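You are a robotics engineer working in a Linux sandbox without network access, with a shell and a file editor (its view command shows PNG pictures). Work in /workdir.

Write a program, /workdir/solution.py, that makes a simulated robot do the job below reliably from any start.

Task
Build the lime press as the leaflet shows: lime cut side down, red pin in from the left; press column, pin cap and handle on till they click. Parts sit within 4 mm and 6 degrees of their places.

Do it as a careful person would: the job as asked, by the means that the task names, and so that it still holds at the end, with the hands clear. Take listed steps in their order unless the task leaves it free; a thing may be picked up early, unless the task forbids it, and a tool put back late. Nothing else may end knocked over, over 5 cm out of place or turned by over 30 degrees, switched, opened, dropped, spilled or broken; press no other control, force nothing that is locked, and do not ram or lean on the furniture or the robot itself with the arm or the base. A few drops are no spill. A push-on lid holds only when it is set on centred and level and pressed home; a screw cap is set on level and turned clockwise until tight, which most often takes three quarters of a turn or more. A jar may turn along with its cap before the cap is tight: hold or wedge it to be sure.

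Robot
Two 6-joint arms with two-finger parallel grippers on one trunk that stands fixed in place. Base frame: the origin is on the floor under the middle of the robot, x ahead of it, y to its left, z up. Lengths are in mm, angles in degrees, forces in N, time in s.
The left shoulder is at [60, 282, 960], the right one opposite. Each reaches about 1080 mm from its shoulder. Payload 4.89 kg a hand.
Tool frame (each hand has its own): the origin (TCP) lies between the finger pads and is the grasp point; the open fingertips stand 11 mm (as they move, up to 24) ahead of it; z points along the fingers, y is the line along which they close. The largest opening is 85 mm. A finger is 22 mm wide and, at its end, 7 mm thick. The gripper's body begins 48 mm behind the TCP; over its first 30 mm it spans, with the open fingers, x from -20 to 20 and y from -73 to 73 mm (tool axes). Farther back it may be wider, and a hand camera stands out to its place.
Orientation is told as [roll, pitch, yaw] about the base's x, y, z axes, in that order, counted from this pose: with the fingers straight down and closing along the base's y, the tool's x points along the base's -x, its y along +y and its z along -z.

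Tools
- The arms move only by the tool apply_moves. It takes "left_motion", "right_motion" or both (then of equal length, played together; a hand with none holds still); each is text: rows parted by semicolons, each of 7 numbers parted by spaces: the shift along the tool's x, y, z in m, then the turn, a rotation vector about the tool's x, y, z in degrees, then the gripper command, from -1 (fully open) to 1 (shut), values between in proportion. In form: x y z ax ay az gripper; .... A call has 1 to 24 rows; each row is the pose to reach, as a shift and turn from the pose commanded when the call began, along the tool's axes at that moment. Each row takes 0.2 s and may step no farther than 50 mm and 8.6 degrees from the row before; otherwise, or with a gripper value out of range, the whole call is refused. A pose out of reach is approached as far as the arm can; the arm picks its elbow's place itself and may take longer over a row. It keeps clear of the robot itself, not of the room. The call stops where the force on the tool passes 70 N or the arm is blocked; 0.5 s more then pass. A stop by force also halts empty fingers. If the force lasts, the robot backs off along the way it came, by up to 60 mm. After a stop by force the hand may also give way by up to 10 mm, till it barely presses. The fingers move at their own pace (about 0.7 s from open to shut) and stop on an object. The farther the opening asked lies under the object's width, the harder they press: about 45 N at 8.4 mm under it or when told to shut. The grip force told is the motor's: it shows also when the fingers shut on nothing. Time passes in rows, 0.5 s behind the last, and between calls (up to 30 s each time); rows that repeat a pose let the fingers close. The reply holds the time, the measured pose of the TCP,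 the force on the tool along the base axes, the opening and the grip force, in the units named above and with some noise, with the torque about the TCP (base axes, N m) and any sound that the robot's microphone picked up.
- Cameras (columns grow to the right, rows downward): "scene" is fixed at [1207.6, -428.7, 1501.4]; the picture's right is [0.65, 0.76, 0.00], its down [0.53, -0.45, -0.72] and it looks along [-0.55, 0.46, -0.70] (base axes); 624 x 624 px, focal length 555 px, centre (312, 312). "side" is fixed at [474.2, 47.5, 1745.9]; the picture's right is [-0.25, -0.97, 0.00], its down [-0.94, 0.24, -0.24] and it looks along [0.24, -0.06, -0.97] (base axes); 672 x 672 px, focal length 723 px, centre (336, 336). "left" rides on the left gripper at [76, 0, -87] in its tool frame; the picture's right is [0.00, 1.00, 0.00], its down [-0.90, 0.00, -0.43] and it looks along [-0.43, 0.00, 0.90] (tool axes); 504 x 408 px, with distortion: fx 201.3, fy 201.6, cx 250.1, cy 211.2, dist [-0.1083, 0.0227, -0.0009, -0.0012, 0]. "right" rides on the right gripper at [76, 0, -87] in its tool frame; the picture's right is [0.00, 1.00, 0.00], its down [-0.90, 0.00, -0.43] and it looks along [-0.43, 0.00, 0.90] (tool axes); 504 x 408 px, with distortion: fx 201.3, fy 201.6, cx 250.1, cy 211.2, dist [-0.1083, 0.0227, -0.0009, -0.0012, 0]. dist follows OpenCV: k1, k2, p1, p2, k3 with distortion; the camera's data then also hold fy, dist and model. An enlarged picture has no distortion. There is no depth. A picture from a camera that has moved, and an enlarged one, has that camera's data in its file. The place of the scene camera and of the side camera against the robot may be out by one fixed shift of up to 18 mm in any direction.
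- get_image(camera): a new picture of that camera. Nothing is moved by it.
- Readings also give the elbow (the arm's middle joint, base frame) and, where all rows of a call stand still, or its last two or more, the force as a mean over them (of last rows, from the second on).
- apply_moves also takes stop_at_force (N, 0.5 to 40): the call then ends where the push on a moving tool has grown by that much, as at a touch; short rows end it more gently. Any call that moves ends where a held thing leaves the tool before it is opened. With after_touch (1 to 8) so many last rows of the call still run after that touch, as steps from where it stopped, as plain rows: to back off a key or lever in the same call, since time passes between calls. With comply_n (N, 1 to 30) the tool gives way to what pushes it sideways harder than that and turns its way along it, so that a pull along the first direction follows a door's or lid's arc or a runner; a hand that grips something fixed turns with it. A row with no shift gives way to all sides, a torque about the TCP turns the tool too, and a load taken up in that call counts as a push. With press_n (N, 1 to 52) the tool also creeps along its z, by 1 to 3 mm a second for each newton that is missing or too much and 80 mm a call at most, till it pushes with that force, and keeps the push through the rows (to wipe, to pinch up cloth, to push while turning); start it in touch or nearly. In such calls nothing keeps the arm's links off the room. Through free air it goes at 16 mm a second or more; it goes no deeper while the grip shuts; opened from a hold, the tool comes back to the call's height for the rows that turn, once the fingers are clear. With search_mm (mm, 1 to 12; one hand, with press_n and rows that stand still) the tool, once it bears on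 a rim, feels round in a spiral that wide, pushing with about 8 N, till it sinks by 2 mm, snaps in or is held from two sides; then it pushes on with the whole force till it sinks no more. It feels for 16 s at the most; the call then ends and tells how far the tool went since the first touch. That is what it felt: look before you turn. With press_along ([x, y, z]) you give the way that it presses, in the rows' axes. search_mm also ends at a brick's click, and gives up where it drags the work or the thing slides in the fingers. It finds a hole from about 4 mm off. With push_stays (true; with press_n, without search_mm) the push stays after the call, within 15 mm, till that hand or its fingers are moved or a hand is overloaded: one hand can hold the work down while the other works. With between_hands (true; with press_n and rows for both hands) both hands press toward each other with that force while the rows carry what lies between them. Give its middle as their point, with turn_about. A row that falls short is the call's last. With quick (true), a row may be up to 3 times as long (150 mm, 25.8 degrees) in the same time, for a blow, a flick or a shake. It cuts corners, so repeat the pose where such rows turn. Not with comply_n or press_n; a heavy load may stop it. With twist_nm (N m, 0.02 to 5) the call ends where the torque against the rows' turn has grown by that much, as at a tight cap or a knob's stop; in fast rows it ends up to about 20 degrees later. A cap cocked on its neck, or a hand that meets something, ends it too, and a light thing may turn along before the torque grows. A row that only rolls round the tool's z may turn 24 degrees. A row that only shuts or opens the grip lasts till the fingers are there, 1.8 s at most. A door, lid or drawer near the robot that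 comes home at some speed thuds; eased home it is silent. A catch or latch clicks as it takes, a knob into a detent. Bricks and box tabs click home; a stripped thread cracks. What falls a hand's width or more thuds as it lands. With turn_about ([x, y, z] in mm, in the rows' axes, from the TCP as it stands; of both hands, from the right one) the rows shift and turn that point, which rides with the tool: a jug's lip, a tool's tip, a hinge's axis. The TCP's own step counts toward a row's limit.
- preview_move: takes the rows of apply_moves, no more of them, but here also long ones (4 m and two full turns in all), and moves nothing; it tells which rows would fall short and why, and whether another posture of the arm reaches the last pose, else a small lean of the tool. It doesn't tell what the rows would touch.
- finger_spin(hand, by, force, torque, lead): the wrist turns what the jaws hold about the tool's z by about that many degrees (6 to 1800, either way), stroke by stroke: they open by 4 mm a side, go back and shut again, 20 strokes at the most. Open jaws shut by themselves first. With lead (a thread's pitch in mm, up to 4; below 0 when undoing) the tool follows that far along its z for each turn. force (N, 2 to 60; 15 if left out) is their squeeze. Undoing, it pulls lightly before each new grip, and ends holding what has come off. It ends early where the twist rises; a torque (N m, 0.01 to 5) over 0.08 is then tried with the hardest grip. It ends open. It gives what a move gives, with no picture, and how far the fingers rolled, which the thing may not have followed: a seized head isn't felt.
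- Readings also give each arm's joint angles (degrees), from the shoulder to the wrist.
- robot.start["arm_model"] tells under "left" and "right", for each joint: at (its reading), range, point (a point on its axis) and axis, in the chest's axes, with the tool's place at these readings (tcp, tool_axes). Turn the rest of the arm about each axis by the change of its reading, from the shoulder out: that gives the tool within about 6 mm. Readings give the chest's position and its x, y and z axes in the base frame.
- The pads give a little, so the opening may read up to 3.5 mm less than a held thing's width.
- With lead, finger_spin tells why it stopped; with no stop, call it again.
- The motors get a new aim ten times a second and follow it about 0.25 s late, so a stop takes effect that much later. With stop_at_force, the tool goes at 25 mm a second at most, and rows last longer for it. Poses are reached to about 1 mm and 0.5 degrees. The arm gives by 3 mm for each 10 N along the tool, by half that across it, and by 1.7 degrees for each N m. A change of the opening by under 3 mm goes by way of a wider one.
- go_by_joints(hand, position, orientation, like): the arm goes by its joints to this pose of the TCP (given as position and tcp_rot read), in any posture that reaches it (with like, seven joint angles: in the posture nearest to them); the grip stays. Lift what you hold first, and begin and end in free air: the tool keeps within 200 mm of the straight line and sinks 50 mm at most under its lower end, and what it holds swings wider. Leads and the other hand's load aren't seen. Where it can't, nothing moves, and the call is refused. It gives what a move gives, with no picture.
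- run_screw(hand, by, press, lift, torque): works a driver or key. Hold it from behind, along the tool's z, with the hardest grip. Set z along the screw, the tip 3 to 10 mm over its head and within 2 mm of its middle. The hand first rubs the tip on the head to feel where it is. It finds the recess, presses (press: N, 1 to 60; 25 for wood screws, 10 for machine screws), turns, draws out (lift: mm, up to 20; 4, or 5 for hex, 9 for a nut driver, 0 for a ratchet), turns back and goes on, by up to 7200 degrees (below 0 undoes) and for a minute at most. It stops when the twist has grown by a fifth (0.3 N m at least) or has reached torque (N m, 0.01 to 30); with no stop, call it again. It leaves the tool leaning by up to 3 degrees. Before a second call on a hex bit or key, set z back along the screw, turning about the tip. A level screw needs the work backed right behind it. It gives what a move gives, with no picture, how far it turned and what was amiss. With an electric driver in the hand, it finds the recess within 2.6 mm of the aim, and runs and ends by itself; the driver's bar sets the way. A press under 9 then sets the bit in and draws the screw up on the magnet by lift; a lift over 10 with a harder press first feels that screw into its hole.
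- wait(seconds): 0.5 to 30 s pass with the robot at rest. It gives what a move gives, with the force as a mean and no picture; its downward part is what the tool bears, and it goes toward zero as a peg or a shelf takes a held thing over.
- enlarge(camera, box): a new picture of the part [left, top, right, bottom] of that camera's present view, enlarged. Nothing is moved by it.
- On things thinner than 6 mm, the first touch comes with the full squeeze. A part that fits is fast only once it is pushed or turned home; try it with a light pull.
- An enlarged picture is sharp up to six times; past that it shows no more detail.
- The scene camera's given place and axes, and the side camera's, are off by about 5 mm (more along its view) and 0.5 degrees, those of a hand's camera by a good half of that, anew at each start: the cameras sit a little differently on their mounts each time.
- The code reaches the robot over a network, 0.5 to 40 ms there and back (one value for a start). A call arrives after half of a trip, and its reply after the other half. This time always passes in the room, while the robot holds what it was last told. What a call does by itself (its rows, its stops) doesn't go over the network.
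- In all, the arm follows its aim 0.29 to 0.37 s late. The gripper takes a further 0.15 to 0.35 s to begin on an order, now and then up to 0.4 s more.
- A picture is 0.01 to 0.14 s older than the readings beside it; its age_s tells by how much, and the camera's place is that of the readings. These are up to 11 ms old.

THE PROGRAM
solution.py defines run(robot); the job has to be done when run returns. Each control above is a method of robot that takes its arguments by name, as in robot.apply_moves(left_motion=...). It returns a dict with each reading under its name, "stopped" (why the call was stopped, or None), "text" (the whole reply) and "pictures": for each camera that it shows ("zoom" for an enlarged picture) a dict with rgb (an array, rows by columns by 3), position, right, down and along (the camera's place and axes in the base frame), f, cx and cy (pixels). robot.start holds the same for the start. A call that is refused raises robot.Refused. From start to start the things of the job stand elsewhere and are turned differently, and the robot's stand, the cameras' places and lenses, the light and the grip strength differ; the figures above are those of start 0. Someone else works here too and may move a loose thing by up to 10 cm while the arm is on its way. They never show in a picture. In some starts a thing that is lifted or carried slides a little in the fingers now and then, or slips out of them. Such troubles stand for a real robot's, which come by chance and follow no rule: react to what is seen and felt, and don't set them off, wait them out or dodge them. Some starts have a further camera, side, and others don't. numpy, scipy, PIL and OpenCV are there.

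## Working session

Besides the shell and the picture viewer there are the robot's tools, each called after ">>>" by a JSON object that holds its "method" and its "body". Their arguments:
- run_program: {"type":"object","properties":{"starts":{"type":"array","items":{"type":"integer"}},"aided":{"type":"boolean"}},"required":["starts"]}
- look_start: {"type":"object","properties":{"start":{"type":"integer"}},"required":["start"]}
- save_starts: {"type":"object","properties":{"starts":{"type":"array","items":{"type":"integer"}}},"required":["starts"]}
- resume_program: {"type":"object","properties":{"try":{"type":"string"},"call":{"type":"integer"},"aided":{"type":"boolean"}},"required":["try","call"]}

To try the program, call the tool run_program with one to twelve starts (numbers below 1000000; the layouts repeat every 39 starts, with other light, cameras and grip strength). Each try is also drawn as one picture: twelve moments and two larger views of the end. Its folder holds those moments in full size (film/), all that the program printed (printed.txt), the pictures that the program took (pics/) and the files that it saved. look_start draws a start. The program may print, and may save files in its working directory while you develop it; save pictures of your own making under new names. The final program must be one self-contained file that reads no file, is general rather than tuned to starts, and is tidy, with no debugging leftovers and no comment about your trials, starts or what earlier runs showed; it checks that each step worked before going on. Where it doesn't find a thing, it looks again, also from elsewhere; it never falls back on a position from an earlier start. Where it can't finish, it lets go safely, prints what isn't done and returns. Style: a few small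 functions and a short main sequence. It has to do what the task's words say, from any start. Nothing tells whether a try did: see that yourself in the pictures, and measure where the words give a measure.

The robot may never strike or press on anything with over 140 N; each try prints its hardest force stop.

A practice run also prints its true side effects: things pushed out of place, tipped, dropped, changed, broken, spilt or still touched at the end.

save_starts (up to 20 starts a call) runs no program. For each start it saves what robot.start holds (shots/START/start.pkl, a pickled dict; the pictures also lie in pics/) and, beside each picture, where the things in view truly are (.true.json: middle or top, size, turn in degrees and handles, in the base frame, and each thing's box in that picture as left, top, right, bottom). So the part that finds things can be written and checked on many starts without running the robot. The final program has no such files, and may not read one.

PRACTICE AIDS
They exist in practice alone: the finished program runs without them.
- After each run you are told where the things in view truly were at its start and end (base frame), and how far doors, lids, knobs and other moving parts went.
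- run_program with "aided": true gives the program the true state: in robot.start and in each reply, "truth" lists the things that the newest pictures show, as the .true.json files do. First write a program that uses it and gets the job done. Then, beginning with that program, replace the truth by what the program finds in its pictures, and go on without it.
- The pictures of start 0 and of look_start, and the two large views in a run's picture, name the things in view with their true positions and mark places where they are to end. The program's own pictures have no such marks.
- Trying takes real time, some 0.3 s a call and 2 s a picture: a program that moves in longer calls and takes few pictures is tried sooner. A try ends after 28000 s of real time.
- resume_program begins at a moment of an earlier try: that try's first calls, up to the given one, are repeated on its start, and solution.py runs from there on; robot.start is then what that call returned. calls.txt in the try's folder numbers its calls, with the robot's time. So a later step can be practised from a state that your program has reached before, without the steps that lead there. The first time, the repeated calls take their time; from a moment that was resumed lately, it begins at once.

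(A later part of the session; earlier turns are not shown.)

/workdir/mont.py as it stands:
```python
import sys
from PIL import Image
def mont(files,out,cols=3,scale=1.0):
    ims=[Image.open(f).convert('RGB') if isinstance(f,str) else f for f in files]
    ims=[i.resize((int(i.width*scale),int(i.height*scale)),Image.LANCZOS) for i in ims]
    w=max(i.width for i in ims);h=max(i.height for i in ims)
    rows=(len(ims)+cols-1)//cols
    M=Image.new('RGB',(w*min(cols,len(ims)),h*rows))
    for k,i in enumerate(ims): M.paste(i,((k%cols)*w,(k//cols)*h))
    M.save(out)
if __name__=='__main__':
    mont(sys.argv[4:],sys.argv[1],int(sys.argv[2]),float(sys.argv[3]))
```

```bash
cd /workdir && cat src/e_arm.py src/f_find.py src/g_cell.py
```

```text
# ---------------------------------------------------------------- arms and hands

SIDES = {"left": 1, "right": -1}
DOWN = turn(Y, 180)
CAMERA = frame(np.c_[Y, (-0.9026, 0, -0.4304), (-0.4304, 0, 0.9026)], (76, 0, -87))
LONGEST_STRETCH = 806


def shoulder(side):
    return np.array([60, 420 * SIDES[side], 960])


def wrist_axes(side, position, z):
    """The wrist's middle, the way that the arm's first joints point, and the axis that the wrist bends round."""
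    middle = position - 242 * z
    x, y, _ = middle - shoulder(side)
    swing = np.arctan2(y, x) + SIDES[side] * np.arcsin(134.3 / max(np.hypot(x, y), 135))
    across = np.array([-np.sin(swing), np.cos(swing), 0])
    return middle, across, unit(np.cross(z, across))


def wrist_joints(side, pose):
    """The middles of the wrist's housings, from the hand to the forearm."""
    middle, across, axis = wrist_axes(side, pose[:3, 3], pose[:3, 2])
    return np.array([middle, middle - 100 * axis, middle - 100 * axis + 127 * SIDES[side] * across])


def posture(side, pose):
    """How far the arm is stretched (mm), and how far its wrist is bent and rolled (degrees)."""
    x, z = pose[:3, 0], pose[:3, 2]
    middle, across, axis = wrist_axes(side, pose[:3, 3], z)
    stretch = norm(np.cross(middle - 100 * axis - shoulder(side), across))
    return stretch, 90 - angle(z, across), np.degrees(np.arctan2(np.cross(axis, x) @ z, -axis @ x))


def between(side, a, b, step=48):
    """Poses from a to b, a row's length apart; the wrist rolls the way that its stops allow."""
    rolls = posture(side, a)[2], posture(side, b)[2]

    def at(share):
        position, z = a[:3, 3] + share * (b - a)[:3, 3], unit(a[:3, 2] + share * (b - a)[:3, 2])
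        x = -apply(turn(z, -np.interp(share, (0, 1), rolls)), wrist_axes(side, position, z)[2])
        return frame(np.c_[x, np.cross(z, x), z], position)

    change = difference(a, b)
    count = int(max(norm(change[:3]) / step, norm(change[3:]) / 8.4)) + 1
    while True:
        poses = [at(share) for share in np.linspace(0, 1, count + 1)]
        widest = max(norm(difference(p, q)[3:]) for p, q in zip(poses, poses[1:]))
        if widest < 8.45:
            return poses[1:]
        count = int(count * widest / 8.4) + 1


def fingertip(gap):
    """How far the fingertips stand ahead of the TCP."""
    return np.sqrt(57.15 ** 2 - (gap / 2 - 4.9) ** 2) - 32.5


def hand_boxes(gap):
    """The gripper as boxes (low and high corner) in the tool frame; the first two are the fingertips."""
    g, tip = gap / 2, fingertip(gap)
    finger = [((-11, g, tip - 20), (11, g + 7.5, tip)), ((-11, g, tip - 38), (11, g + 16, tip - 20)),
              ((-19, g + 6, -55), (19, g + 30, tip - 38))]
    pairs = [np.sort(np.multiply(b, (1, s, 1)), 0) for b in finger for s in (1, -1)]
    return np.array(pairs + [((-20, -max(g + 30, 63), -85), (20, max(g + 30, 63), -48)),
                             ((-42, -45, -290), (42, 45, -78)), ((-64, -30, -120), (-30, 30, -78)),
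                             ((30, -25, -125), (100, 25, -72))])


@functools.cache
def hand_shape(gap):
    return Shape(*[box(*corners.T) for corners in hand_boxes(gap)], spacing=8)


def upright(yaw, lean=0):
    """The tool with its fingers down, leaning them away from its camera."""
    return turn(Z, yaw) @ turn(Y, -lean) @ DOWN


class Hand:
    def __init__(self, robot, side, readings):
        self.robot, self.side, self.readings = robot, side, readings
        self.asked_gap, self.clicked = 85, False
        self.load = self.hold = self.width = self.taken = None
        self.wall = -560

    def take(self, name, hold, width):
        """Note what the hand carries: its name, its pose in the tool frame, its width and where it lay."""
        self.load, self.hold, self.width, self.taken = name, hold, width, self.pose @ hold

    def read(self, name):
        return np.array(self.readings[f"{self.side}_{name}"])

    @property
    def pose(self):
        axes = Rotation.from_euler("xyz", self.read("tcp_rot"), degrees=True).as_matrix()
        return frame(axes, self.read("position")) @ DOWN

    @property
    def gap(self):
        return float(self.read("finger_gap"))

    def reaches(self, pose, spare):
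        stretch, bend, roll = posture(self.side, pose)
        return (280 < stretch < LONGEST_STRETCH - spare and abs(bend) < 72 and abs(roll) < 170 - spare
                and wrist_joints(self.side, pose)[2, 1] > self.wall + 110 + spare)

    def within_reach(self, pose):
        """The pose, drawn toward an easy place as far as the arm needs."""
        inward = (np.array([450, 200 * SIDES[self.side], 0]) - pose[:3, 3]) * (1, 1, 0)
        for share in np.arange(0, 1, 0.02):
            if self.reaches(shift(share * inward) @ pose, 8):
                return shift(share * inward) @ pose
        raise Trouble(f"the {self.side} arm cannot take up a pose")

    def rows(self, start, poses):
        steps = [difference(start, pose) / (1000, 1000, 1000, 1, 1, 1) for pose in poses]
        grip = np.clip(1 - self.asked_gap / 42.5, -1, 1)
        return ";".join(" ".join(f"{v:.5f}" for v in (*step, grip)) for step in steps)

    def play(self, poses, **options):
        """Send the poses as rows; tells why the robot stopped, if it did."""
        start = self.pose
        for i in range(0, len(poses), 24):
            reply = self.robot.apply_moves(**{self.side + "_motion": self.rows(start, poses[i:i + 24])}, **options)
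            self.readings.update(reply)
            self.clicked |= bool(re.search("heard:.*(snap|click)", reply["text"]))
            if reply["stopped"]:
                return reply["stopped"]
            start = poses[i:i + 24][-1]

    def move(self, *goals, step=48, gap=None):
        """Go through the poses in free air."""
        self.asked_gap = self.asked_gap if gap is None else gap
        legs = [between(self.side, a, b, step) for a, b in zip((self.pose, *goals), goals)]
        stopped = self.play([pose for leg in legs for pose in leg + leg[-1:]])
        if not stopped and norm(difference(self.pose, goals[-1])[:3]) > 3:
            stopped = self.play(between(self.side, self.pose, goals[-1], step) + [goals[-1]])
        if stopped or norm(difference(self.pose, goals[-1])[:3]) > 8:
            raise Trouble(f"the {self.side} hand did not arrive ({stopped or 'out of reach'})")

    def settle(self, goal, way):
        """Go to the pose, and as exactly as the arm can onto its line along that way."""
        for _ in range(5):
            self.move(goal, step=12)
            if norm(np.cross((goal - self.pose)[:3, 3], way)) < 0.45:
                break

    def feel(self, goal, force):
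        """Go slowly toward the pose; tells whether something was touched on the way."""
        return bool(self.play(between(self.side, self.pose, goal, 4), stop_at_force=force))

    def press(self, way, force, distance=0, **options):
        """Push along the way with that force, for as long as it takes to go that far."""
        along = (self.pose[:3, :3].T @ way).round(5).tolist()
        self.play([self.pose] * int(np.clip(5 + distance / 3, 5, 24)), press_n=force, press_along=along, **options)

    def set_gap(self, gap):
        self.asked_gap = gap
        self.play([self.pose] * 2)

    def picture(self, points):
        """An enlarged picture of what lies round the points."""
        local = apply(inv(self.pose @ CAMERA), points)
        flat = local[:, :2] / np.maximum(local[:, 2:], 0.55 * norm(local, axis=1, keepdims=True))
        r2 = (flat ** 2).sum(1, keepdims=True)
        pixels = flat * (1 - 0.108 * r2 + 0.023 * r2 ** 2) * 201 + (250, 211)
        half = np.array([252, 204]) * np.clip(((np.ptp(pixels, axis=0) + 16) / (504, 408)).max(), 1 / 6, 1)
        middle = np.clip((pixels.min(0) + pixels.max(0)) / 2, half, (504, 408) - half)
        return self.enlarge(np.round([middle - half, middle + half]).astype(int).ravel().tolist())

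    def enlarge(self, part):
        return self.robot.enlarge(camera=self.side, box=part)["pictures"]["zoom"]


# ---------------------------------------------------------------- finding things

class Looks(NamedTuple):
    colour: str
    heart: tuple  # a point in the midst of that colour
    extent: tuple  # how far the colour goes from there, along the thing's x and y
    headings: range  # in which it may stand, as far as they look different


ANY, HALF, ROUND = range(0, 360, 10), range(-90, 90, 10), range(1)
LOOKS = {
    "base": Looks("green", (0, 0, 14), (85, 55), ANY),
    "leaflet": Looks("paper", (-72, 0, 0), (26, 212), range(-36, 37, 3)),
    "left tray": Looks("beige", (0, 0, 5), (130, 100), range(0, 360, 6)),
    "right tray": Looks("beige", (0, 0, 5), (130, 100), range(-90, 90, 6)),
    "bracket": Looks("green", (-44, 0, 9), (65, 32), ANY),
    "lever": Looks("green", (-47, 0, -3), (58, 22), ANY),
    "lime": Looks("green", (0, 0, 12), (22, 22), ROUND),
    "funnel": Looks("yellow", (0, 0, 20), (30, 30), ROUND),
    "pin": Looks("red", (0, 7, 0), (11, 8), ANY),
    "handle": Looks("brown", (-35, 0, 0), (36, 12), HALF),
    "beaker": Looks("grey", (0, 0, 30), (25, 25), ROUND),
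    "strainer": Looks("grey", (0, 0, 10), (26, 26), ROUND),
    "column": Looks("grey", (0, 0, 138), (15, 15), HALF),
    "cap": Looks("black", (0, -8, 0), (11, 9), HALF),
}
GRAIN = 4
FINGER_TRIANGLES = 96


def resting(name):
    """The poses in which the thing may rest, with its heart over the origin."""
    looks, points = LOOKS[name], SHAPES[name].points
    poses = [turn(Z, a) for a in looks.headings]
    if name == "funnel":
        poses += [turn(Z, a) @ turn(Y, 30) for a in range(0, 360, 30)]
    return [shift(*-apply(pose, looks.heart)[:2], -apply(pose, points)[:, 2].min()) @ pose for pose in poses]


def silhouette(view, points):
    hull = cv2.convexHull(view.project(points).clip(-9999, 9999).astype(np.int32))
    return cv2.fillConvexPoly(np.zeros(view.rgb.shape[:2], np.uint8), hull, 1)


def colour_map(views, colour, grid, ground, claimed):
    """For each point of the grid, the share of the views that show the colour there.

    Only what shows in front of the ground counts, and not the fingers or the claimed things.
    """
    total, count = 0, 0.3
    for view in views:
        taken = np.max([silhouette(view, p) for p in [*claimed, *view.screens[:FINGER_TRIANGLES]]], 0)
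        free = silhouette(view, ground) > cv2.dilate(taken, np.ones((7, 7)))
        pixels = view.project(grid)
        weight = sample(free.astype(np.float32), pixels) * view.covers(pixels)
        total += sample(view.coloured(colour), pixels) * weight
        count += 0.7 * weight + 0.3 * view.covers(pixels)
    return total / count


def stencil(marks):
    """Weights that add up a map under the marks and take off some of what lies round them."""
    cells = np.round(marks[:, :2] / GRAIN).astype(int)
    half = abs(cells).max() + 7
    under = np.zeros((2 * half + 1,) * 2, np.float32)
    under[tuple((cells + half).T)] = 1
    under = cv2.morphologyEx(under, cv2.MORPH_CLOSE, np.ones((5, 5)))
    around = cv2.dilate(under, np.ones((9, 9))) - cv2.dilate(under, np.ones((3, 3)))
    return under / under.sum() - 0.7 * around / around.sum()


def candidates(name, views, area, floor, known):
    """The likeliest places of the thing by its colour, each as a score and a few poses, the best one first."""
    looks, cloud, poses = LOOKS[name], SHAPES[name].cloud, resting(name)
    marks, size = cloud[(abs(cloud - looks.heart) < (*looks.extent, 25)).all(1)], norm(looks.extent)
    axes = [np.arange(low - size - 16, high + size + 16, GRAIN) for low, high in area]
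    spots = np.stack(np.meshgrid(*axes, [floor], indexing="ij"), -1)[:, :, 0]
    claimed = [apply(pose, SHAPES[other].points) for other, pose in known.items()
               if other == "leaflet" or LOOKS[other].colour == looks.colour]
    ground = np.vstack([spots[3::4, ::4], spots[3::4, ::4] + (100, 0, 0)]).reshape(-1, 3)
    shown = colour_map(views, looks.colour, spots + Z * apply(poses[0], looks.heart)[2], ground, claimed)
    scores = np.array([cv2.filter2D(shown.astype(np.float32), -1, stencil(apply(pose, marks))) for pose in poses])
    within = ((spots[..., :2] > np.min(area, 1)) & (spots[..., :2] < np.max(area, 1))).all(2)
    spots, scores = spots[within], scores[:, within]
    enough = max(0.07, scores.max() * (0.8 if size > 60 else 0.3))
    for _ in range(5):
        near = norm(spots - spots[scores.max(0).argmax()], axis=1) < max(25, size)
        best = scores[:, near].max(1)
        if best.max() > enough:
            likely = np.argsort(-best)[:(best > 0.75 * best.max()).sum()]
            yield best.max(), [shift(spots[near][scores[i, near].argmax()]) @ poses[i] for i in likely]
        scores[:, near] = 0


def find(name, views, area, floors, known):
    """Where in the area (ranges of x and y), at about one of these heights, the views show the thing, or None."""
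    shape, found = SHAPES[name], []
    places = sorted((c for floor in floors for c in candidates(name, views, area, floor, known)), key=lambda c: -c[0])
    if name == "leaflet":  # its print is all edges, so its colour has to do
        return next((guesses[0] for colour, guesses in places if colour > 0.3), None)
    spread = leeway(name, (8, 8, 1), np.array([10, 10, 0]) if name == "funnel" else 8 * Z)
    for colour, guesses in places[:5]:
        heart = apply(guesses[0], LOOKS[name].heart)
        near = sorted((v for v in views if v.covers(v.project(heart), 10)), key=lambda v: norm(v.pose[:3, 3] - heart))
        if near and colour > 1.5 * max((score for score, _ in found), default=0) ** 2:
            pose = search(shape, guesses, near[:5], lattice(X, Y, 12, 3), 3, spread)
            found.append((agreement(shape, pose, near[:5], 2) * colour ** 0.5, pose))
    score, pose = max(found, key=lambda pair: pair[0], default=(0, None))
    LOG("find", name, [(round(float(f[0]), 2), round(float(c[0]), 2)) for f, c in zip(found, places)])
    return pose if score > 0.14 else None


# ---------------------------------------------------------------- the robot among the things

ROOM = 12  # mm kept free round a travelling hand


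def box_distances(points, boxes):
    """How near the points come to each of the boxes, up to 30 mm."""
    points = points[((points > boxes.min((0, 1)) - 30) & (points < boxes.max((0, 1)) + 30)).all(1), None]
    outside = np.maximum(np.maximum(boxes[:, 0] - points, points - boxes[:, 1]), 0)
    return norm(outside, axis=2).min(0, initial=30)


def clouds(things):
    return [apply(pose, SHAPES[name].cloud) for name, pose in things.items()]


class Cell:
    """The robot and what is known of the things round it."""

    def __init__(self, robot):
        readings = dict(robot.start)
        self.hands = {side: Hand(robot, side, readings) for side in SIDES}
        self.mounts = {side: np.zeros(6) for side in SIDES}
        self.places = {}  # the poses of the things at rest
        self.built = ["base"]
        self.table = 0
        self.surveys = 0

    def other(self, hand):
        return next(h for h in self.hands.values() if h is not hand)

    def things(self):
        return {**self.places, **{h.load: h.pose @ h.hold for h in self.hands.values() if h.load}}

    def view(self, hand, picture, name=None):
        """The picture as a view of the named thing, which the hands and the other things may hide."""
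        view = View(hand.side, picture, self.mounts)
        bodies = [(hand_shape(round(self.other(hand).gap)), self.other(hand).pose)]
        bodies += [(SHAPES[n], pose) for n, pose in self.things().items() if name and n != name]
        screens = [apply(pose, shape.triangles) for shape, pose in bodies
                   if view.covers(view.project(apply(pose, shape.cloud))).any()]
        fingers = apply(hand.pose, hand_shape(round(hand.gap)).triangles[:FINGER_TRIANGLES])
        view.screens = np.concatenate([fingers, *screens])
        return view

    def look(self, hand, name):
        return self.view(hand, hand.picture(apply(self.things()[name], SHAPES[name].points)), name)

    def obstacles(self, hand):
        """Points on the other hand and on all things but this hand's load."""
        other = self.other(hand)
        things = {name: pose for name, pose in self.things().items() if name != hand.load}
        return np.vstack([apply(other.pose, hand_shape(round(other.gap)).cloud), *clouds(things)])

    def clearances(self, hand, pose, boxes, obstacles):
        """How near each of the boxes (in the tool frame), and last the wrist, comes to the obstacles or the table."""
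        local = apply(inv(pose), obstacles)
        lowest = pose[2, 3] + (boxes * pose[2, :3]).min(1).sum(1) - self.table
        wrist = min(norm(obstacles[::5] - joint, axis=1).min() for joint in wrist_joints(hand.side, pose)) - 65
        return np.r_[np.minimum(box_distances(local, boxes), lowest), wrist]

    def is_free(self, hand, poses):
        boxes = np.concatenate([hand_boxes(hand.gap), hand_boxes(hand.gap if hand.load else hand.asked_gap)])
        if hand.load:
            load = apply(hand.hold, SHAPES[hand.load].points)
            boxes = np.concatenate([boxes, [(load.min(0), load.max(0))]])
        obstacles = self.obstacles(hand)
        return all(self.clearances(hand, pose, boxes, obstacles).min() > ROOM for pose in poses)

    def vantage(self, hand, pose):
        """The pose, raised till the hand is free and drawn in till the arm reaches it."""
        for rise in range(0, 300, 8):
            if self.is_free(hand, [hand.within_reach(raised(pose, rise))]):
                return hand.within_reach(raised(pose, rise))
        raise Trouble(f"no room for the {hand.side} hand")

    def travel(self, hand, goal):
        """Go up as far as needed, across, and down to the goal."""
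        ends = hand.pose, goal
        for height in min(end[2, 3] for end in ends) + np.arange(0, 400, 15):
            tops = [end if end[2, 3] >= height else hand.within_reach(raised(end, height - end[2, 3])) for end in ends]
            if self.is_free(hand, [tops[0], *between(hand.side, *tops, step=20)][::-1]):
                path = [ends[0], *tops, goal]
                return hand.move(*[b for a, b in zip(path, path[1:]) if b is not a])
        raise Trouble(f"no way for the {hand.side} hand")

    def park(self, hand):
        goal = shift(360, 285 * SIDES[hand.side], 1100) @ DOWN
        if norm(difference(hand.pose, goal)[:3]) > 20:
            self.travel(hand, goal)

    def two_views(self, hand, name, pose):
        """Views of the thing from both sides of that pose of the hand."""
        sides = sorted((pose @ shift(0, y, 0) for y in (50, -50)), key=lambda p: norm((p - hand.pose)[:3, 3]))
        views = []
        for side in sides:
            self.travel(hand, self.vantage(hand, side))
            views.append(self.look(hand, name))
        return views
```

```bash
cd /workdir && cat src/h_plan.py src/i_look.py src/j_steps.py
```

```text
# ---------------------------------------------------------------- choosing grasps

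OPEN_BY = 13  # mm over a part's width


class Grasp(NamedTuple):
    pose: np.ndarray  # of the tool, in the part's axes
    width: float


def grasps(grip):
    """The grip at each of its yaws and leans; leaning, the fingers' lower corners keep their height."""
    for yaw, lean in itertools.product(grip.yaws, grip.leans):
        corner = 11 * np.sin(np.radians(lean))
        tip = shift(grip.tip) @ turn(Z, yaw) @ shift(corner, 0, abs(corner))
        yield Grasp(tip @ upright(0, lean) @ shift(0, 0, -fingertip(grip.width)), grip.width)


def awkwardness(cell, hand, pose, gap, rise, obstacles):
    """How bad a pose is to take or leave a part in, coming from that much higher; over 100 where it won't do."""
    tilt = angle(pose[:3, 2], -Z)
    if tilt > 73 or not (hand.reaches(pose, 14) and hand.reaches(raised(pose, rise), 9)):
        return np.inf
    room = cell.clearances(hand, pose, hand_boxes(gap), obstacles)
    tips, fingers, rest = room[:2].min(), room[2:6].min(), room[6:].min()
    stretch, _, roll = posture(hand.side, pose)
    crowding = np.maximum(0, [4 - tips, 6 - fingers, (20 - rest) / 3]) ** 2 / 4
    return (tilt / 20) ** 2 + (roll / 120) ** 2 + max(0, stretch - 740) / 40 + crowding.sum() + 100 * (room.min() <= 0)


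def seat(cell, name):
    joint = JOINTS[name]
    return cell.places[joint.parent] @ shift(joint.place)


def best_twin(cell, hand, name, pose, grasp, rise):
    """Of the part's poses that equal this one, the least awkward for that grasp: its awkwardness and the pose."""
    obstacles = np.vstack(clouds({**cell.places, name: pose}))
    options = [pose @ twin for twin in twins(name)]
    costs = [awkwardness(cell, hand, option @ grasp.pose, grasp.width + OPEN_BY, rise, obstacles) for option in options]
    return min(costs), options[np.argmin(costs)]


def best_seat(cell, hand, name, grasp):
    joint = JOINTS[name]
    return best_twin(cell, hand, name, seat(cell, name), grasp, 15 - joint.way[2] * joint.stroke)


def plan_pick(cell, name):
    """The hand and grasp that suit both the part's place and its seat; the part's pose becomes the twin to take."""
    hands = [cell.hands[side] for side in {"pin": ["left"], "cap": ["right"]}.get(name, SIDES)]
    for grip in GRIPS[name]:
        least, plan = 100, None
        for hand, grasp in itertools.product(hands, grasps(grip)):
            cost, pose = best_twin(cell, hand, name, cell.places[name], grasp, 45)
            if cost < least and (cost := cost + best_seat(cell, hand, name, grasp)[0]) < least:
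                least, plan = cost, (hand, grasp, pose)
        if plan:
            hand, grasp, cell.places[name] = plan
            LOG("plan", name, hand.side, round(least, 1), "tilt", round(angle((plan[2] @ grasp.pose)[:3, 2], -Z)))
            return hand, grasp
    raise Trouble(f"no hand can take the {name} to its place")


def base_path(cell, x, degrees):
    """Poses of the base as it is drawn to that x midway between the trays and then turned."""
    base, trays = cell.places["base"], [cell.places[side + " tray"] for side in SIDES]
    draw = np.array([x, np.mean(trays, 0)[1, 3], base[2, 3]]) - base[:3, 3]
    drawn = [shift(share * draw) @ base for share in np.linspace(0, 1, int(norm(draw) / 8) + 2)]
    return drawn[1:] + [drawn[-1] @ turn(Z, a) for a in np.linspace(0, degrees, int(abs(degrees) / 5) + 2)[1:]]


def plan_turn(cell):
    """The hand, its grasp on the column and the base's path that turn the base's front toward the robot."""
    base = cell.places["base"]
    loose = {name: pose for name, pose in cell.places.items() if name not in cell.built and "tray" not in name}
    obstacles, outline = np.vstack(clouds(loose)), np.array([[(-71, -55, 0), (71, 55, 150)], [(-85, -41, 0), (85, 41, 150)],
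                                                             [(-81, -51, 0), (81, 51, 150)]])
    column, options = inv(base) @ cell.places["column"], []
    for x, degrees in itertools.product(base[0, 3] + np.arange(-120, 41, 20), -heading(base[:3, 0]) + np.array([-360, 0, 360])):
        path = base_path(cell, x, degrees)
        room = min(box_distances(apply(inv(pose), obstacles), outline).min() for pose in path[::2])
        for hand, grasp in itertools.product(cell.hands.values(), grasps(GRIPS["column"][0]._replace(leans=[0]))):
            poses = [pose @ column @ grasp.pose for pose in [base, *path[::4], path[-1]]]
            if abs(degrees) < 240 and all(hand.reaches(raised(pose, 60), 8) for pose in poses):
                rolls = [posture(hand.side, pose)[2] for pose in poses]
                if abs(np.diff(rolls)).max() < 90:
                    cost = abs(x - base[0, 3]) / 60 + max(0, x - 780) / 30 + max(0, 12 - room) + max(map(abs, rolls)) / 100
                    options.append((cost, hand, grasp, path))
    if not options:
        raise Trouble("no hand can turn the base")
    return min(options, key=lambda option: option[0])[1:]


# ---------------------------------------------------------------- looking

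SURE = 0.3  # the agreement from which a fit is believed


def survey(cell):
    """Wide views of the table; each survey looks from other places than the one before."""
    ahead, outward = [(0, 190), (40, 290), (-40, 130)][cell.surveys % 3]
    cell.surveys += 1
    views = []
    for x, lean in ((520, 0), (650, 8), (780, 20)):
        for hand in cell.hands.values():
            eye = np.array([x + ahead, outward * SIDES[hand.side], 1150])
            cell.travel(hand, cell.vantage(hand, shift(eye - (upright(0, lean) @ CAMERA)[:3, 3]) @ upright(0, lean)))
        for hand, part in itertools.product(cell.hands.values(), ([0, 15, 309, 265], [195, 15, 504, 265])):
            views.append(cell.view(hand, hand.enlarge(part)))
    return views


def search_area(cell, name):
    """The ranges of x and y in which to look for the thing, and the heights on which it may stand."""
    if "base" not in cell.places:
        return ((400, 1100), (-300, 300)), [cell.table] if cell.table else range(680, 821, 20)
    x, y, z = cell.places["base"][:3, 3]
    if name == "leaflet":
        return ((x + 80, x + 400), (y - 150, y + 150)), [z]
    if "tray" in name:
        return ((x - 200, x + 200), sorted(y + SIDES[name.split()[0]] * np.array([100, 350]))), [z]
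    x, y, _ = np.mean([cell.places[side + " tray"][:3, 3] for side in SIDES], 0)
    return ((x - 165, x + 280), (y - 520, y + 520)), [z + 2.5]


def search_for(cell, name, views=()):
    """Find the thing on the table, in these views or else in new ones; tells the views that showed it."""
    cell.places.pop(name, None)
    for fresh in (not views, True, True):
        views = survey(cell) if fresh else views
        pose = find(name, views, *search_area(cell, name), cell.places)
        if pose is not None:
            cell.places[name] = pose
            TRUTH(cell, name)
            return views
    raise Trouble(f"the {name} is nowhere to be seen")


def calibrate(cell):
    """Look at the base from all round, to learn how the cameras sit on the hands and how high the table is."""
    base, views = cell.places["base"], []
    for hand in cell.hands.values():
        side = SIDES[hand.side]
        cell.park(cell.other(hand))
        aim = np.array([min(base[0, 3] - 30, 740), base[1, 3] + 50 * side, base[2, 3]])
        for yaw, lean in ((0, 25), (-90, 20), (0, -15), (90, 20), (130, 0)):
            camera = upright(side * yaw, lean) @ CAMERA @ turn(X, 12)
            pose = shift(aim - 290 * camera[:3, 2] - camera[:3, 3]) @ upright(side * yaw, lean)
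            cell.travel(hand, cell.vantage(hand, raised(pose, max(0, base[2, 3] + 205 - pose[2, 3]))))
            views.append(cell.look(hand, "base"))
    reaches = (14, 12, 10, 8, 6, 4, 3, 2, 1.5, 1, 1, 0.7, 0.7, 0.7)
    base, = fit_together([SHAPES["base"]], [base], [(10, 10, 15, 0, 0, 5)], [views], reaches, SIDES)
    LOG("calibrated", cell.mounts, [round(agreement(SHAPES["base"], base, [v]), 2) for v in views])
    if min(agreement(SHAPES["base"], base, [v for v in views if v.camera == side]) for side in SIDES) < 0.4:
        raise Trouble("the cameras' views of the base do not agree")
    cell.places["base"], cell.table = base, base[2, 3]
    TRUTH(cell, "base")


def find_wall(cell, views):
    """The y at which the table ends on the right, against the wall."""
    x, y, z = cell.places["right tray"][:3, 3]
    grid = np.stack(np.meshgrid(x + np.arange(-120, 121, 4), y - np.arange(200, 600, 4), [z]), -1)[:, :, 0]
    wood = colour_map(views, "wood", grid, grid.reshape(-1, 3), []).mean(1)
    return grid[np.flatnonzero(wood > 0.4 * wood.max())[-1], 0, 1]


def find_everything(cell):
    views = search_for(cell, "base")
    cell.table = cell.places["base"][2, 3]
    views = search_for(cell, "leaflet", views)
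    calibrate(cell)
    for name in list(LOOKS)[1:]:
        views = search_for(cell, name, views)
    cell.hands["right"].wall = find_wall(cell, views)
    LOG("wall", cell.hands["right"].wall)


def hover(cell, name, pose):
    """That pose of the tool, raised till the fingertips are well over the part."""
    top = apply(cell.places[name], SHAPES[name].points)[:, 2].max()
    return raised(pose, max(45, top + 40 - pose[2, 3]))


def accept(cell, name, pose, views):
    """Take the pose as the thing's place if each view bears it out; else the thing counts as lost."""
    support = [agreement(SHAPES[name], pose, [view]) for view in views]
    LOG("  seen", name, difference(cell.places[name], pose), np.round(support, 2))
    if np.mean(support) > SURE and min(support) > SURE / 2:
        cell.places[name] = pose
        TRUTH(cell, name)
        return True
    del cell.places[name]
    return False


def locate(cell, hand, name, pose):
    """Look closely at a loose thing from round that pose of the hand; tells whether it is there."""
    views, known = cell.two_views(hand, name, pose), cell.places[name]
    spot = (*apply(known, LOOKS[name].heart)[:2], apply(known, SHAPES[name].points)[:, 2].min())
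    guesses = [known] + [shift(spot) @ turn(Z, heading(known[:3, 0])) @ rest for rest in resting(name)]
    found = search(SHAPES[name], guesses, views, lattice(X, Y, 10, 2), 2, leeway(name, 4, 4))
    return accept(cell, name, found, views)


def relocate_press(cell, before):
    """Find the base anew; what is built on it has gone along."""
    cell.places = before
    old = before["base"]
    parts = {name: inv(old) @ cell.places.pop(name) for name in cell.built}
    try:
        search_for(cell, "base")
    finally:
        cell.places.update({name: cell.places.get("base", old) @ place for name, place in parts.items()})


def refresh(cell, hand, name, pose):
    """Look at a part of the press from round that pose of the hand, to have its place as this hand sees it."""
    for reaches in ((3, 2, 1.5, 1, 0.7, 0.7), ):
        views, before = cell.two_views(hand, name, pose), dict(cell.places)
        degrees = np.array([0.2, 3 if name == "lever" else 0.2, 1])
        if not accept(cell, name, fit(SHAPES[name], before[name], views, leeway(name, 1.5, degrees), reaches), views):
            relocate_press(cell, before)
            raise Trouble(f"the {name} was not where it had been")


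def regauge(cell, hand):
    """See how the load sits in the hand: about as it was taken, unless the picture clearly shows it elsewhere."""
    name, tool = hand.load, hand.pose
    shape, views, held = SHAPES[name], [cell.look(hand, name)], tool @ hand.hold
    pads = tool @ shift(0, 0, 15)
    swung = [pads @ turn(Y, a) @ inv(pads) @ held for a in range(-20, 21, 5)]
    kept = fit(shape, held, views, leeway(name, 0.5, 0.5), (2, 1.5, 1, 0.7, 0.7))
    slid = search(shape, swung, views, lattice(tool[:3, 0], tool[:3, 2], 14, 2), 2, leeway(name, 2, 2))
    support = [agreement(shape, pose, views) for pose in (kept, slid)]
    LOG("  held", name, *[difference(pads, pose @ inv(held) @ pads) for pose in (kept, slid)], np.round(support, 2))
    if max(support) < SURE:
        raise Trouble(f"the {name} is not seen in the hand")
    hand.hold = inv(tool) @ (slid if support[1] > support[0] + 0.1 else kept)


# ---------------------------------------------------------------- the steps

ATTEMPTS = 5


def grips(hand, name, width):
    return max(width - 4.5, SOFT_GAPS.get(name, 0) + 1.2) < hand.gap < width + 3


def grab(cell, hand, name, grasp):
    """Come down on the part and shut the fingers on it."""
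    goal = cell.places[name] @ grasp.pose
    hand.asked_gap = grasp.width + OPEN_BY
    cell.travel(hand, hand.within_reach(hover(cell, name, goal)))
    hand.move(raised(goal, 40))
    hand.feel(goal, 8)
    SAY(hand, "at", difference(goal, hand.pose))
    if norm((goal - hand.pose)[:3, 3]) > 3:
        raise Trouble(f"the fingers met something on their way to the {name}")
    hand.set_gap(SOFT_GAPS.get(name, 0))
    SAY(hand, "shut")
    if not grips(hand, name, grasp.width):
        raise Trouble(f"the fingers missed the {name}")


def fetch(cell, name):
    """Take the part up, after a close look by the hand that takes it; tells that hand."""
    seen_by = None
    for _ in range(ATTEMPTS):
        if name not in cell.places:
            search_for(cell, name)
        hand, grasp = plan_pick(cell, name)
        if hand is seen_by:
            break
        cell.park(cell.other(hand))
        hand.asked_gap = 85
        seen_by = locate(cell, hand, name, hover(cell, name, cell.places[name] @ grasp.pose)) and hand
    else:
        raise Trouble(f"the {name} could not be made out from close by")
    grab(cell, hand, name, grasp)
    hold = inv(hand.pose) @ cell.places.pop(name)
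    hand.take(name, shift(0, inv(grasp.pose)[1, 3] - hold[1, 3], 0) @ hold, grasp.width)
    hand.move(raised(hand.pose, 40), step=20)
    return hand


def let_go(cell, hand):
    """Open the fingers and rise clear."""
    if hand.load:
        cell.places[hand.load], hand.load = hand.pose @ hand.hold, None
    hand.set_gap(min(85, hand.gap + OPEN_BY - 2))
    hand.move(hand.within_reach(raised(hand.pose, 25)), cell.vantage(hand, raised(hand.pose, 40)), step=25)


def aim(cell, hand):
    """Look at the seat and at the load; tells the tool's pose with the load in its seat, and the way in."""
    name, joint = hand.load, JOINTS[hand.load]

    def goal_and_way():
        cost, pose = best_seat(cell, hand, name, Grasp(inv(hand.hold), hand.width))
        if cost == np.inf:
            raise Trouble(f"the {name} cannot be brought to its place as it is held")
        return pose @ inv(hand.hold), cell.places[joint.parent][:3, :3] @ joint.way

    goal, way = goal_and_way()
    refresh(cell, hand, joint.parent, raised(shift(-joint.stroke * way) @ goal, 20))
    regauge(cell, hand)
    return goal_and_way()


def insert(cell, hand):
    """Bring the load into its seat, feeling for it where it catches; draws back if it doesn't go home."""
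    name, joint = hand.load, JOINTS[hand.load]
    goal, way = aim(cell, hand)
    mouth = shift(-joint.stroke * way) @ goal

    def short():
        return (goal - hand.pose)[:3, 3] @ way

    def home():
        return hand.clicked if joint.clicks else short() < 2.5

    cell.travel(hand, shift(-10 * way) @ mouth)
    hand.settle(mouth, way)
    hand.clicked = False
    hand.feel(shift(2 * way) @ goal, 5)
    SAY(hand, "feel", difference(goal @ hand.hold, hand.pose @ hand.hold))
    if not home():
        hand.press(way, 8, short())
        SAY(hand, "press", difference(goal @ hand.hold, hand.pose @ hand.hold))
        if not home() and short() > 3:
            hand.press(way, 8, search_mm=4)
            SAY(hand, "search", difference(goal @ hand.hold, hand.pose @ hand.hold))
        if not home() and short() < 4:
            hand.press(way, 12 if name == "handle" else 18)
            SAY(hand, "hard", difference(goal @ hand.hold, hand.pose @ hand.hold))
        hand.press(way, 2)
    if not home():
        hand.move(shift(-(joint.stroke + 10 - short()) * way) @ hand.pose, step=8)
        raise Trouble(f"the {name} did not go home")


def inspect(cell, hand, name):
    """Check by sight that the part sits in its place."""
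    options = [seat(cell, name) @ twin for twin in twins(name)]
    meant = min(options, key=lambda pose: norm(difference(pose, cell.places[name])[3:]))
    cell.places[name] = meant
    views = cell.two_views(hand, name, hand.pose)
    if not accept(cell, name, fit(SHAPES[name], meant, views, leeway(name, 3, 3)), views):
        raise Trouble(f"the {name} is not seen in its place")
    miss = difference(meant, cell.places[name])
    if norm(miss[:3]) > 3.5 or norm(miss[3:]) > 5.5:
        raise Trouble(f"the {name} sits {norm(miss[:3]):.1f} mm and {norm(miss[3:]):.1f} degrees off its place")


def hold_pin(cell):
    """The left hand keeps the pin in against the push of the cap."""
    hand, grasp = cell.hands["left"], next(grasps(GRIPS["pin"][0]))
    _, cell.places["pin"] = best_twin(cell, hand, "pin", cell.places["pin"], grasp, 15)
    grab(cell, hand, "pin", grasp)
    hand.press(-cell.places["column"][:3, 1], 6)
    SAY(hand, "backing")


def put_back(cell, hand):
    """Set the load down where it was taken."""
    goal = hand.taken @ inv(hand.hold)
    cell.travel(hand, cell.vantage(hand, raised(goal, 30)))
    hand.feel(raised(goal, -3), 4)
    let_go(cell, hand)


def recover(cell, keep):
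    """After trouble: a hand keeps its load if it may and still has it; else it ends open and clear."""
    for hand in cell.hands.values():
        hand.play([hand.pose] * 2)
        if hand.load and not grips(hand, hand.load, hand.width):
            hand.load = None
        if hand.load and not keep:
            put_back(cell, hand)
        elif not hand.load and not (hand.gap > 20 and hand.asked_gap and cell.is_free(hand, [hand.pose])):
            let_go(cell, hand)


def add_part(cell, name):
    hand = next((hand for hand in cell.hands.values() if hand.load), None) or fetch(cell, name)
    if name == "cap":
        hold_pin(cell)
    insert(cell, hand)
    let_go(cell, hand)
    if name == "cap":
        cell.hands["left"].press(-cell.places["column"][:3, 1], 1)
        let_go(cell, cell.hands["left"])
        cell.park(cell.hands["left"])
    inspect(cell, hand, name)
    cell.built.append(name)


def face_front(cell):
    """Where the base stands back to front, turn it round by its column."""
    if abs(heading(cell.places["base"][:3, 0])) < 30:
        return
    hand, grasp, path = plan_turn(cell)
    cell.park(cell.other(hand))
    refresh(cell, hand, "column", hover(cell, "column", cell.places["column"] @ grasp.pose))
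    grab(cell, hand, "column", grasp)
    held = {name: inv(hand.pose) @ cell.places[name] for name in cell.built}
    hand.play([pose @ inv(held["base"]) for pose in path])
    SAY(hand, "turned")
    hand.press(-Z, 18)
    SAY(hand, "pressed")
    hand.press(-Z, 2)
    cell.places.update({name: hand.pose @ pose for name, pose in held.items()})
    let_go(cell, hand)
    before = dict(cell.places)
    if not locate(cell, hand, "base", raised(hand.pose, 30)):
        relocate_press(cell, before)
    cell.places["column"] = seat(cell, "column")
    if abs(heading(cell.places["base"][:3, 0])) > 30:
        raise Trouble("the base did not turn all the way")


def persist(cell, step, *arguments):
    """Do the step, and again after trouble."""
    for attempt in range(ATTEMPTS):
        try:
            return step(cell, *arguments)
        except Trouble as trouble:
            print(f"{step.__name__.replace('_', ' ')}: {trouble}")
            recover(cell, keep=attempt in (0, 2))
    raise Trouble("too many attempts")


def run(robot):
    cell = Cell(robot)
    try:
        persist(cell, find_everything)
        for name in JOINTS:
            persist(cell, add_part, name)
            persist(cell, face_front)
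        print("The press is built.")
    except (Trouble, robot.Refused) as trouble:
        print(f"Stopped: {trouble}. Not done:", ", ".join(name for name in JOINTS if name not in cell.built))
    for hand in cell.hands.values():
        cell.park(hand)
```

```bash
cd /workdir && cat x_log.py mk.py dev.py; ls runs | tail -20
```

```text
# ---- development hooks
import pickle, time, traceback
np.set_printoptions(precision=1,suppress=True,linewidth=200)
NAMES={'base':'press base','column':'press column','beaker':'juice beaker','bracket':'ring bracket','funnel':'press funnel','strainer':'press strainer','lime':'key lime half','lever':'press lever','pin':'pivot pin','cap':'pin cap','handle':'lever handle','left tray':'left press parts tray','right tray':'right press parts tray','leaflet':'lime press leaflet'}
DEV={'truth':{},'clock':0,'views':[],'calls':0}
def LOG(*a): print('%4.0f'%DEV['clock'],*[('['+' '.join('%.2f'%v for v in x)+']') if isinstance(x,np.ndarray) and len(x)==2 else x for x in a])
def SAY(h,tag,*a):
    r=h.readings; k=h.side
    LOG('  ',tag,k[0],*a,'F',r[k+'_ft_force'],'gap',r[k+'_finger_gap'],(r['stopped'] or '')[:60],[l[:120] for l in r['text'].split('\n') if not l.startswith(('left_','right_','left joints','right joints','chest','clock','stopped in'))] or '','#%d'%DEV['calls'])
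def TRUTH(cell,name):
    t=DEV['truth'].get(NAMES[name])
    if t:
        p=cell.places[name]; pts=SHAPES[name].points; c=apply(p,(pts.min(0)+pts.max(0))/2); per=180 if name in('column','right tray','cap','handle') else 360
        a=(heading(p[:3,0] if name not in('pin','cap') else -np.cross(Z,p[:3,1]))-t['yaw']-(-90 if name in('pin','cap') else 90)+per/2)%per-per/2
        LOG('     vs truth',name,c-t['centre'],'' if LOOKS[name].headings==ROUND else round(a),'tilt',t['tilt'])
class Spy:
    def __init__(s,r): s.r=r; s.start=r.start; s.Refused=r.Refused
    def __getattr__(s,n):
        def call(**k):
            out=getattr(s.r,n)(**k); DEV['calls']+=1; DEV['clock']=out.get('clock',DEV['clock']); DEV['truth'].update({t['name']:t for t in out.get('truth',[])})
            if n=='apply_moves':
                for l in out['text'].split('\n'):
                    if l.startswith('heard') and 'snap' not in l: LOG('   !',l,'#%d'%DEV['calls'])
                if out['stopped'] and 'as much as was asked' not in out['stopped']: LOG('   !',out['stopped'][:200],'#%d'%DEV['calls'])
            return out
        return call
_view=Cell.view
def _logged_view(self,hand,picture,name=None):
    DEV['views'].append(dict(side=hand.side,name=name,pic={**picture,'rgb':cv2.imencode('.jpg',picture['rgb'][...,::-1],[1,97])[1]},things=self.things(),load=hand.load,mounts={k:v.copy() for k,v in self.mounts.items()},hands={k:(h.pose,h.gap) for k,h in self.hands.items()},clock=DEV['clock'],call=DEV['calls'],truth=dict(DEV['truth'])))
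    return _view(self,hand,picture,name)
Cell.view=_logged_view
_run=run
def run(robot):
    import sys,io
    out=sys.stdout; f=open('log.txt','w')
    class Tee:
        def write(s,t):
            f.write(t); f.flush()
            if t.strip() and sys._getframe(1).f_code.co_name!='LOG': out.write(t+'\n')
        def flush(s): pass
    sys.stdout=Tee()
    try: _run(Spy(robot))
    except Exception: print(traceback.format_exc()[-1200:])
    finally:
        print('clock %.0f cpu %.0f'%(DEV['clock'],time.process_time())); sys.stdout=out; pickle.dump(DEV['views'],open('views.pkl','wb'))
import sys,glob,re
src=''.join(open(f).read() for f in sorted(glob.glob('src/*.py')))
if 'final' in sys.argv: src=''.join(l for l in src.splitlines(True) if not re.match(r'\s*(LOG|SAY|TRUTH)\(',l))
else: src+=open('x_log.py').read()+''.join(open(a).read() for a in sys.argv[1:])
open('solution.py','w').write(src)
import glob, json, pickle, os
from PIL import Image
def load_src(names=None):
    G=globals()
    for f in sorted(glob.glob('/workdir/src/*.py')):
        if names is None or os.path.basename(f)[0] in names: exec(compile(open(f).read(),f,'exec'),G)
LOG=print
load_src()
np.set_printoptions(precision=2,suppress=True,linewidth=160)
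def pic(path):
    p=json.load(open(path[:-4]+'.json')); p['rgb']=np.array(Image.open(path).convert('RGB')); return p
def draw(view,items,k=2,crop=None):
    im=cv2.resize(view.rgb,None,fx=k,fy=k,interpolation=cv2.INTER_CUBIC)
    allp=[]
    for shape,pose in items:
        _,px,_=view.outline(shape,pose); allp.append(px)
        for u in (px+.5)*k-.5: cv2.circle(im,(int(round(u[0]*8)),int(round(u[1]*8))),8,(255,0,255),-1,cv2.LINE_AA,3)
    im=Image.fromarray(im)
    if crop is not None and len(np.vstack(allp)):
        a=np.vstack(allp)*k; im=im.crop((*(a.min(0)-crop).astype(int),*(a.max(0)+crop).astype(int)))
    return im
from mont import mont
def show(p): return np.r_[p[:3,3],Rotation.from_matrix(p[:3,:3]).as_euler('xyz',degrees=True)]
def ortho(view,origin,u,v,ur,vr,k=8,grid=5):
    us=np.arange(ur[0],ur[1],1/k); vs=np.arange(vr[1],vr[0],-1/k)
    P=np.asarray(origin)+us[None,:,None]*np.asarray(u)+vs[:,None,None]*np.asarray(v)
    im=sample(view.rgb,view.project(P)).copy(); ov=im.copy()
    for a in range(int(np.ceil(ur[0]/grid))*grid,int(ur[1]),grid):
        x=int(round((a-ur[0])*k)); cv2.line(ov,(x,0),(x,len(vs)),(0,255,255),1)
        if a%(2*grid)==0: cv2.putText(im,str(a),(x+1,10),0,.36,(255,0,0),1);cv2.putText(ov,str(a),(x+1,10),0,.36,(255,0,0),1)
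    for a in range(int(np.ceil(vr[0]/grid))*grid,int(vr[1]),grid):
        y=int(round((vr[1]-a)*k)); cv2.line(ov,(0,y),(len(us),y),(0,255,255),1)
        if a%(2*grid)==0: cv2.putText(im,str(a),(0,y-2),0,.36,(255,0,0),1);cv2.putText(ov,str(a),(0,y-2),0,.36,(255,0,0),1)
    return Image.fromarray(cv2.addWeighted(im,.7,ov,.3,0))
def survey(path):
    log,T=pickle.load(open(path+'/survey.pkl','rb'))
    return [(side,tag,{**p,'rgb':cv2.imdecode(p['rgb'],1)},pose) for side,tag,p,pose in log],T
NAMES={'base':'press base','column':'press column','beaker':'juice beaker','bracket':'ring bracket','funnel':'press funnel','strainer':'press strainer','lime':'key lime half','lever':'press lever','pin':'pivot pin','cap':'pin cap','handle':'lever handle','left tray':'left press parts tray','right tray':'right press parts tray','leaflet':'lime press leaflet'}
def from_truth(T):
    P={}
    for n,k in NAMES.items():
        if k not in T: continue
        t=T[k]; c=np.array(t['centre'],float); foot=t['foot_top_z'][0]; R=turn(Z,t['yaw']+90)
        if n in('pin','cap','handle','lever'):
            if n in('pin','cap'): R=turn(Z,t['yaw']-90)
            P[n]=shift(c)@R@shift({'pin':(0,14,0),'cap':(0,8,0),'handle':(35,0,0),'lever':(57,0,4.5)}[n])
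        elif n=='funnel': P[n]=shift(c[0],c[1],c[2]-16)
        else: P[n]=shift(c[0],c[1],745 if foot>743 else 740)@R@shift(43.5*(n=='bracket'),0,0)
    return P
SURVEYS=sorted(glob.glob('/workdir/runs/02[67]_start*'))
026_start42
026_start50
026_start53
026_start59
026_start66
026_start69
027_start102
027_start103
027_start109
027_start110
027_start111
027_start116
027_start82
027_start86
027_start90
027_start97
028_start0
028_start21
028_start32
028_start38
```

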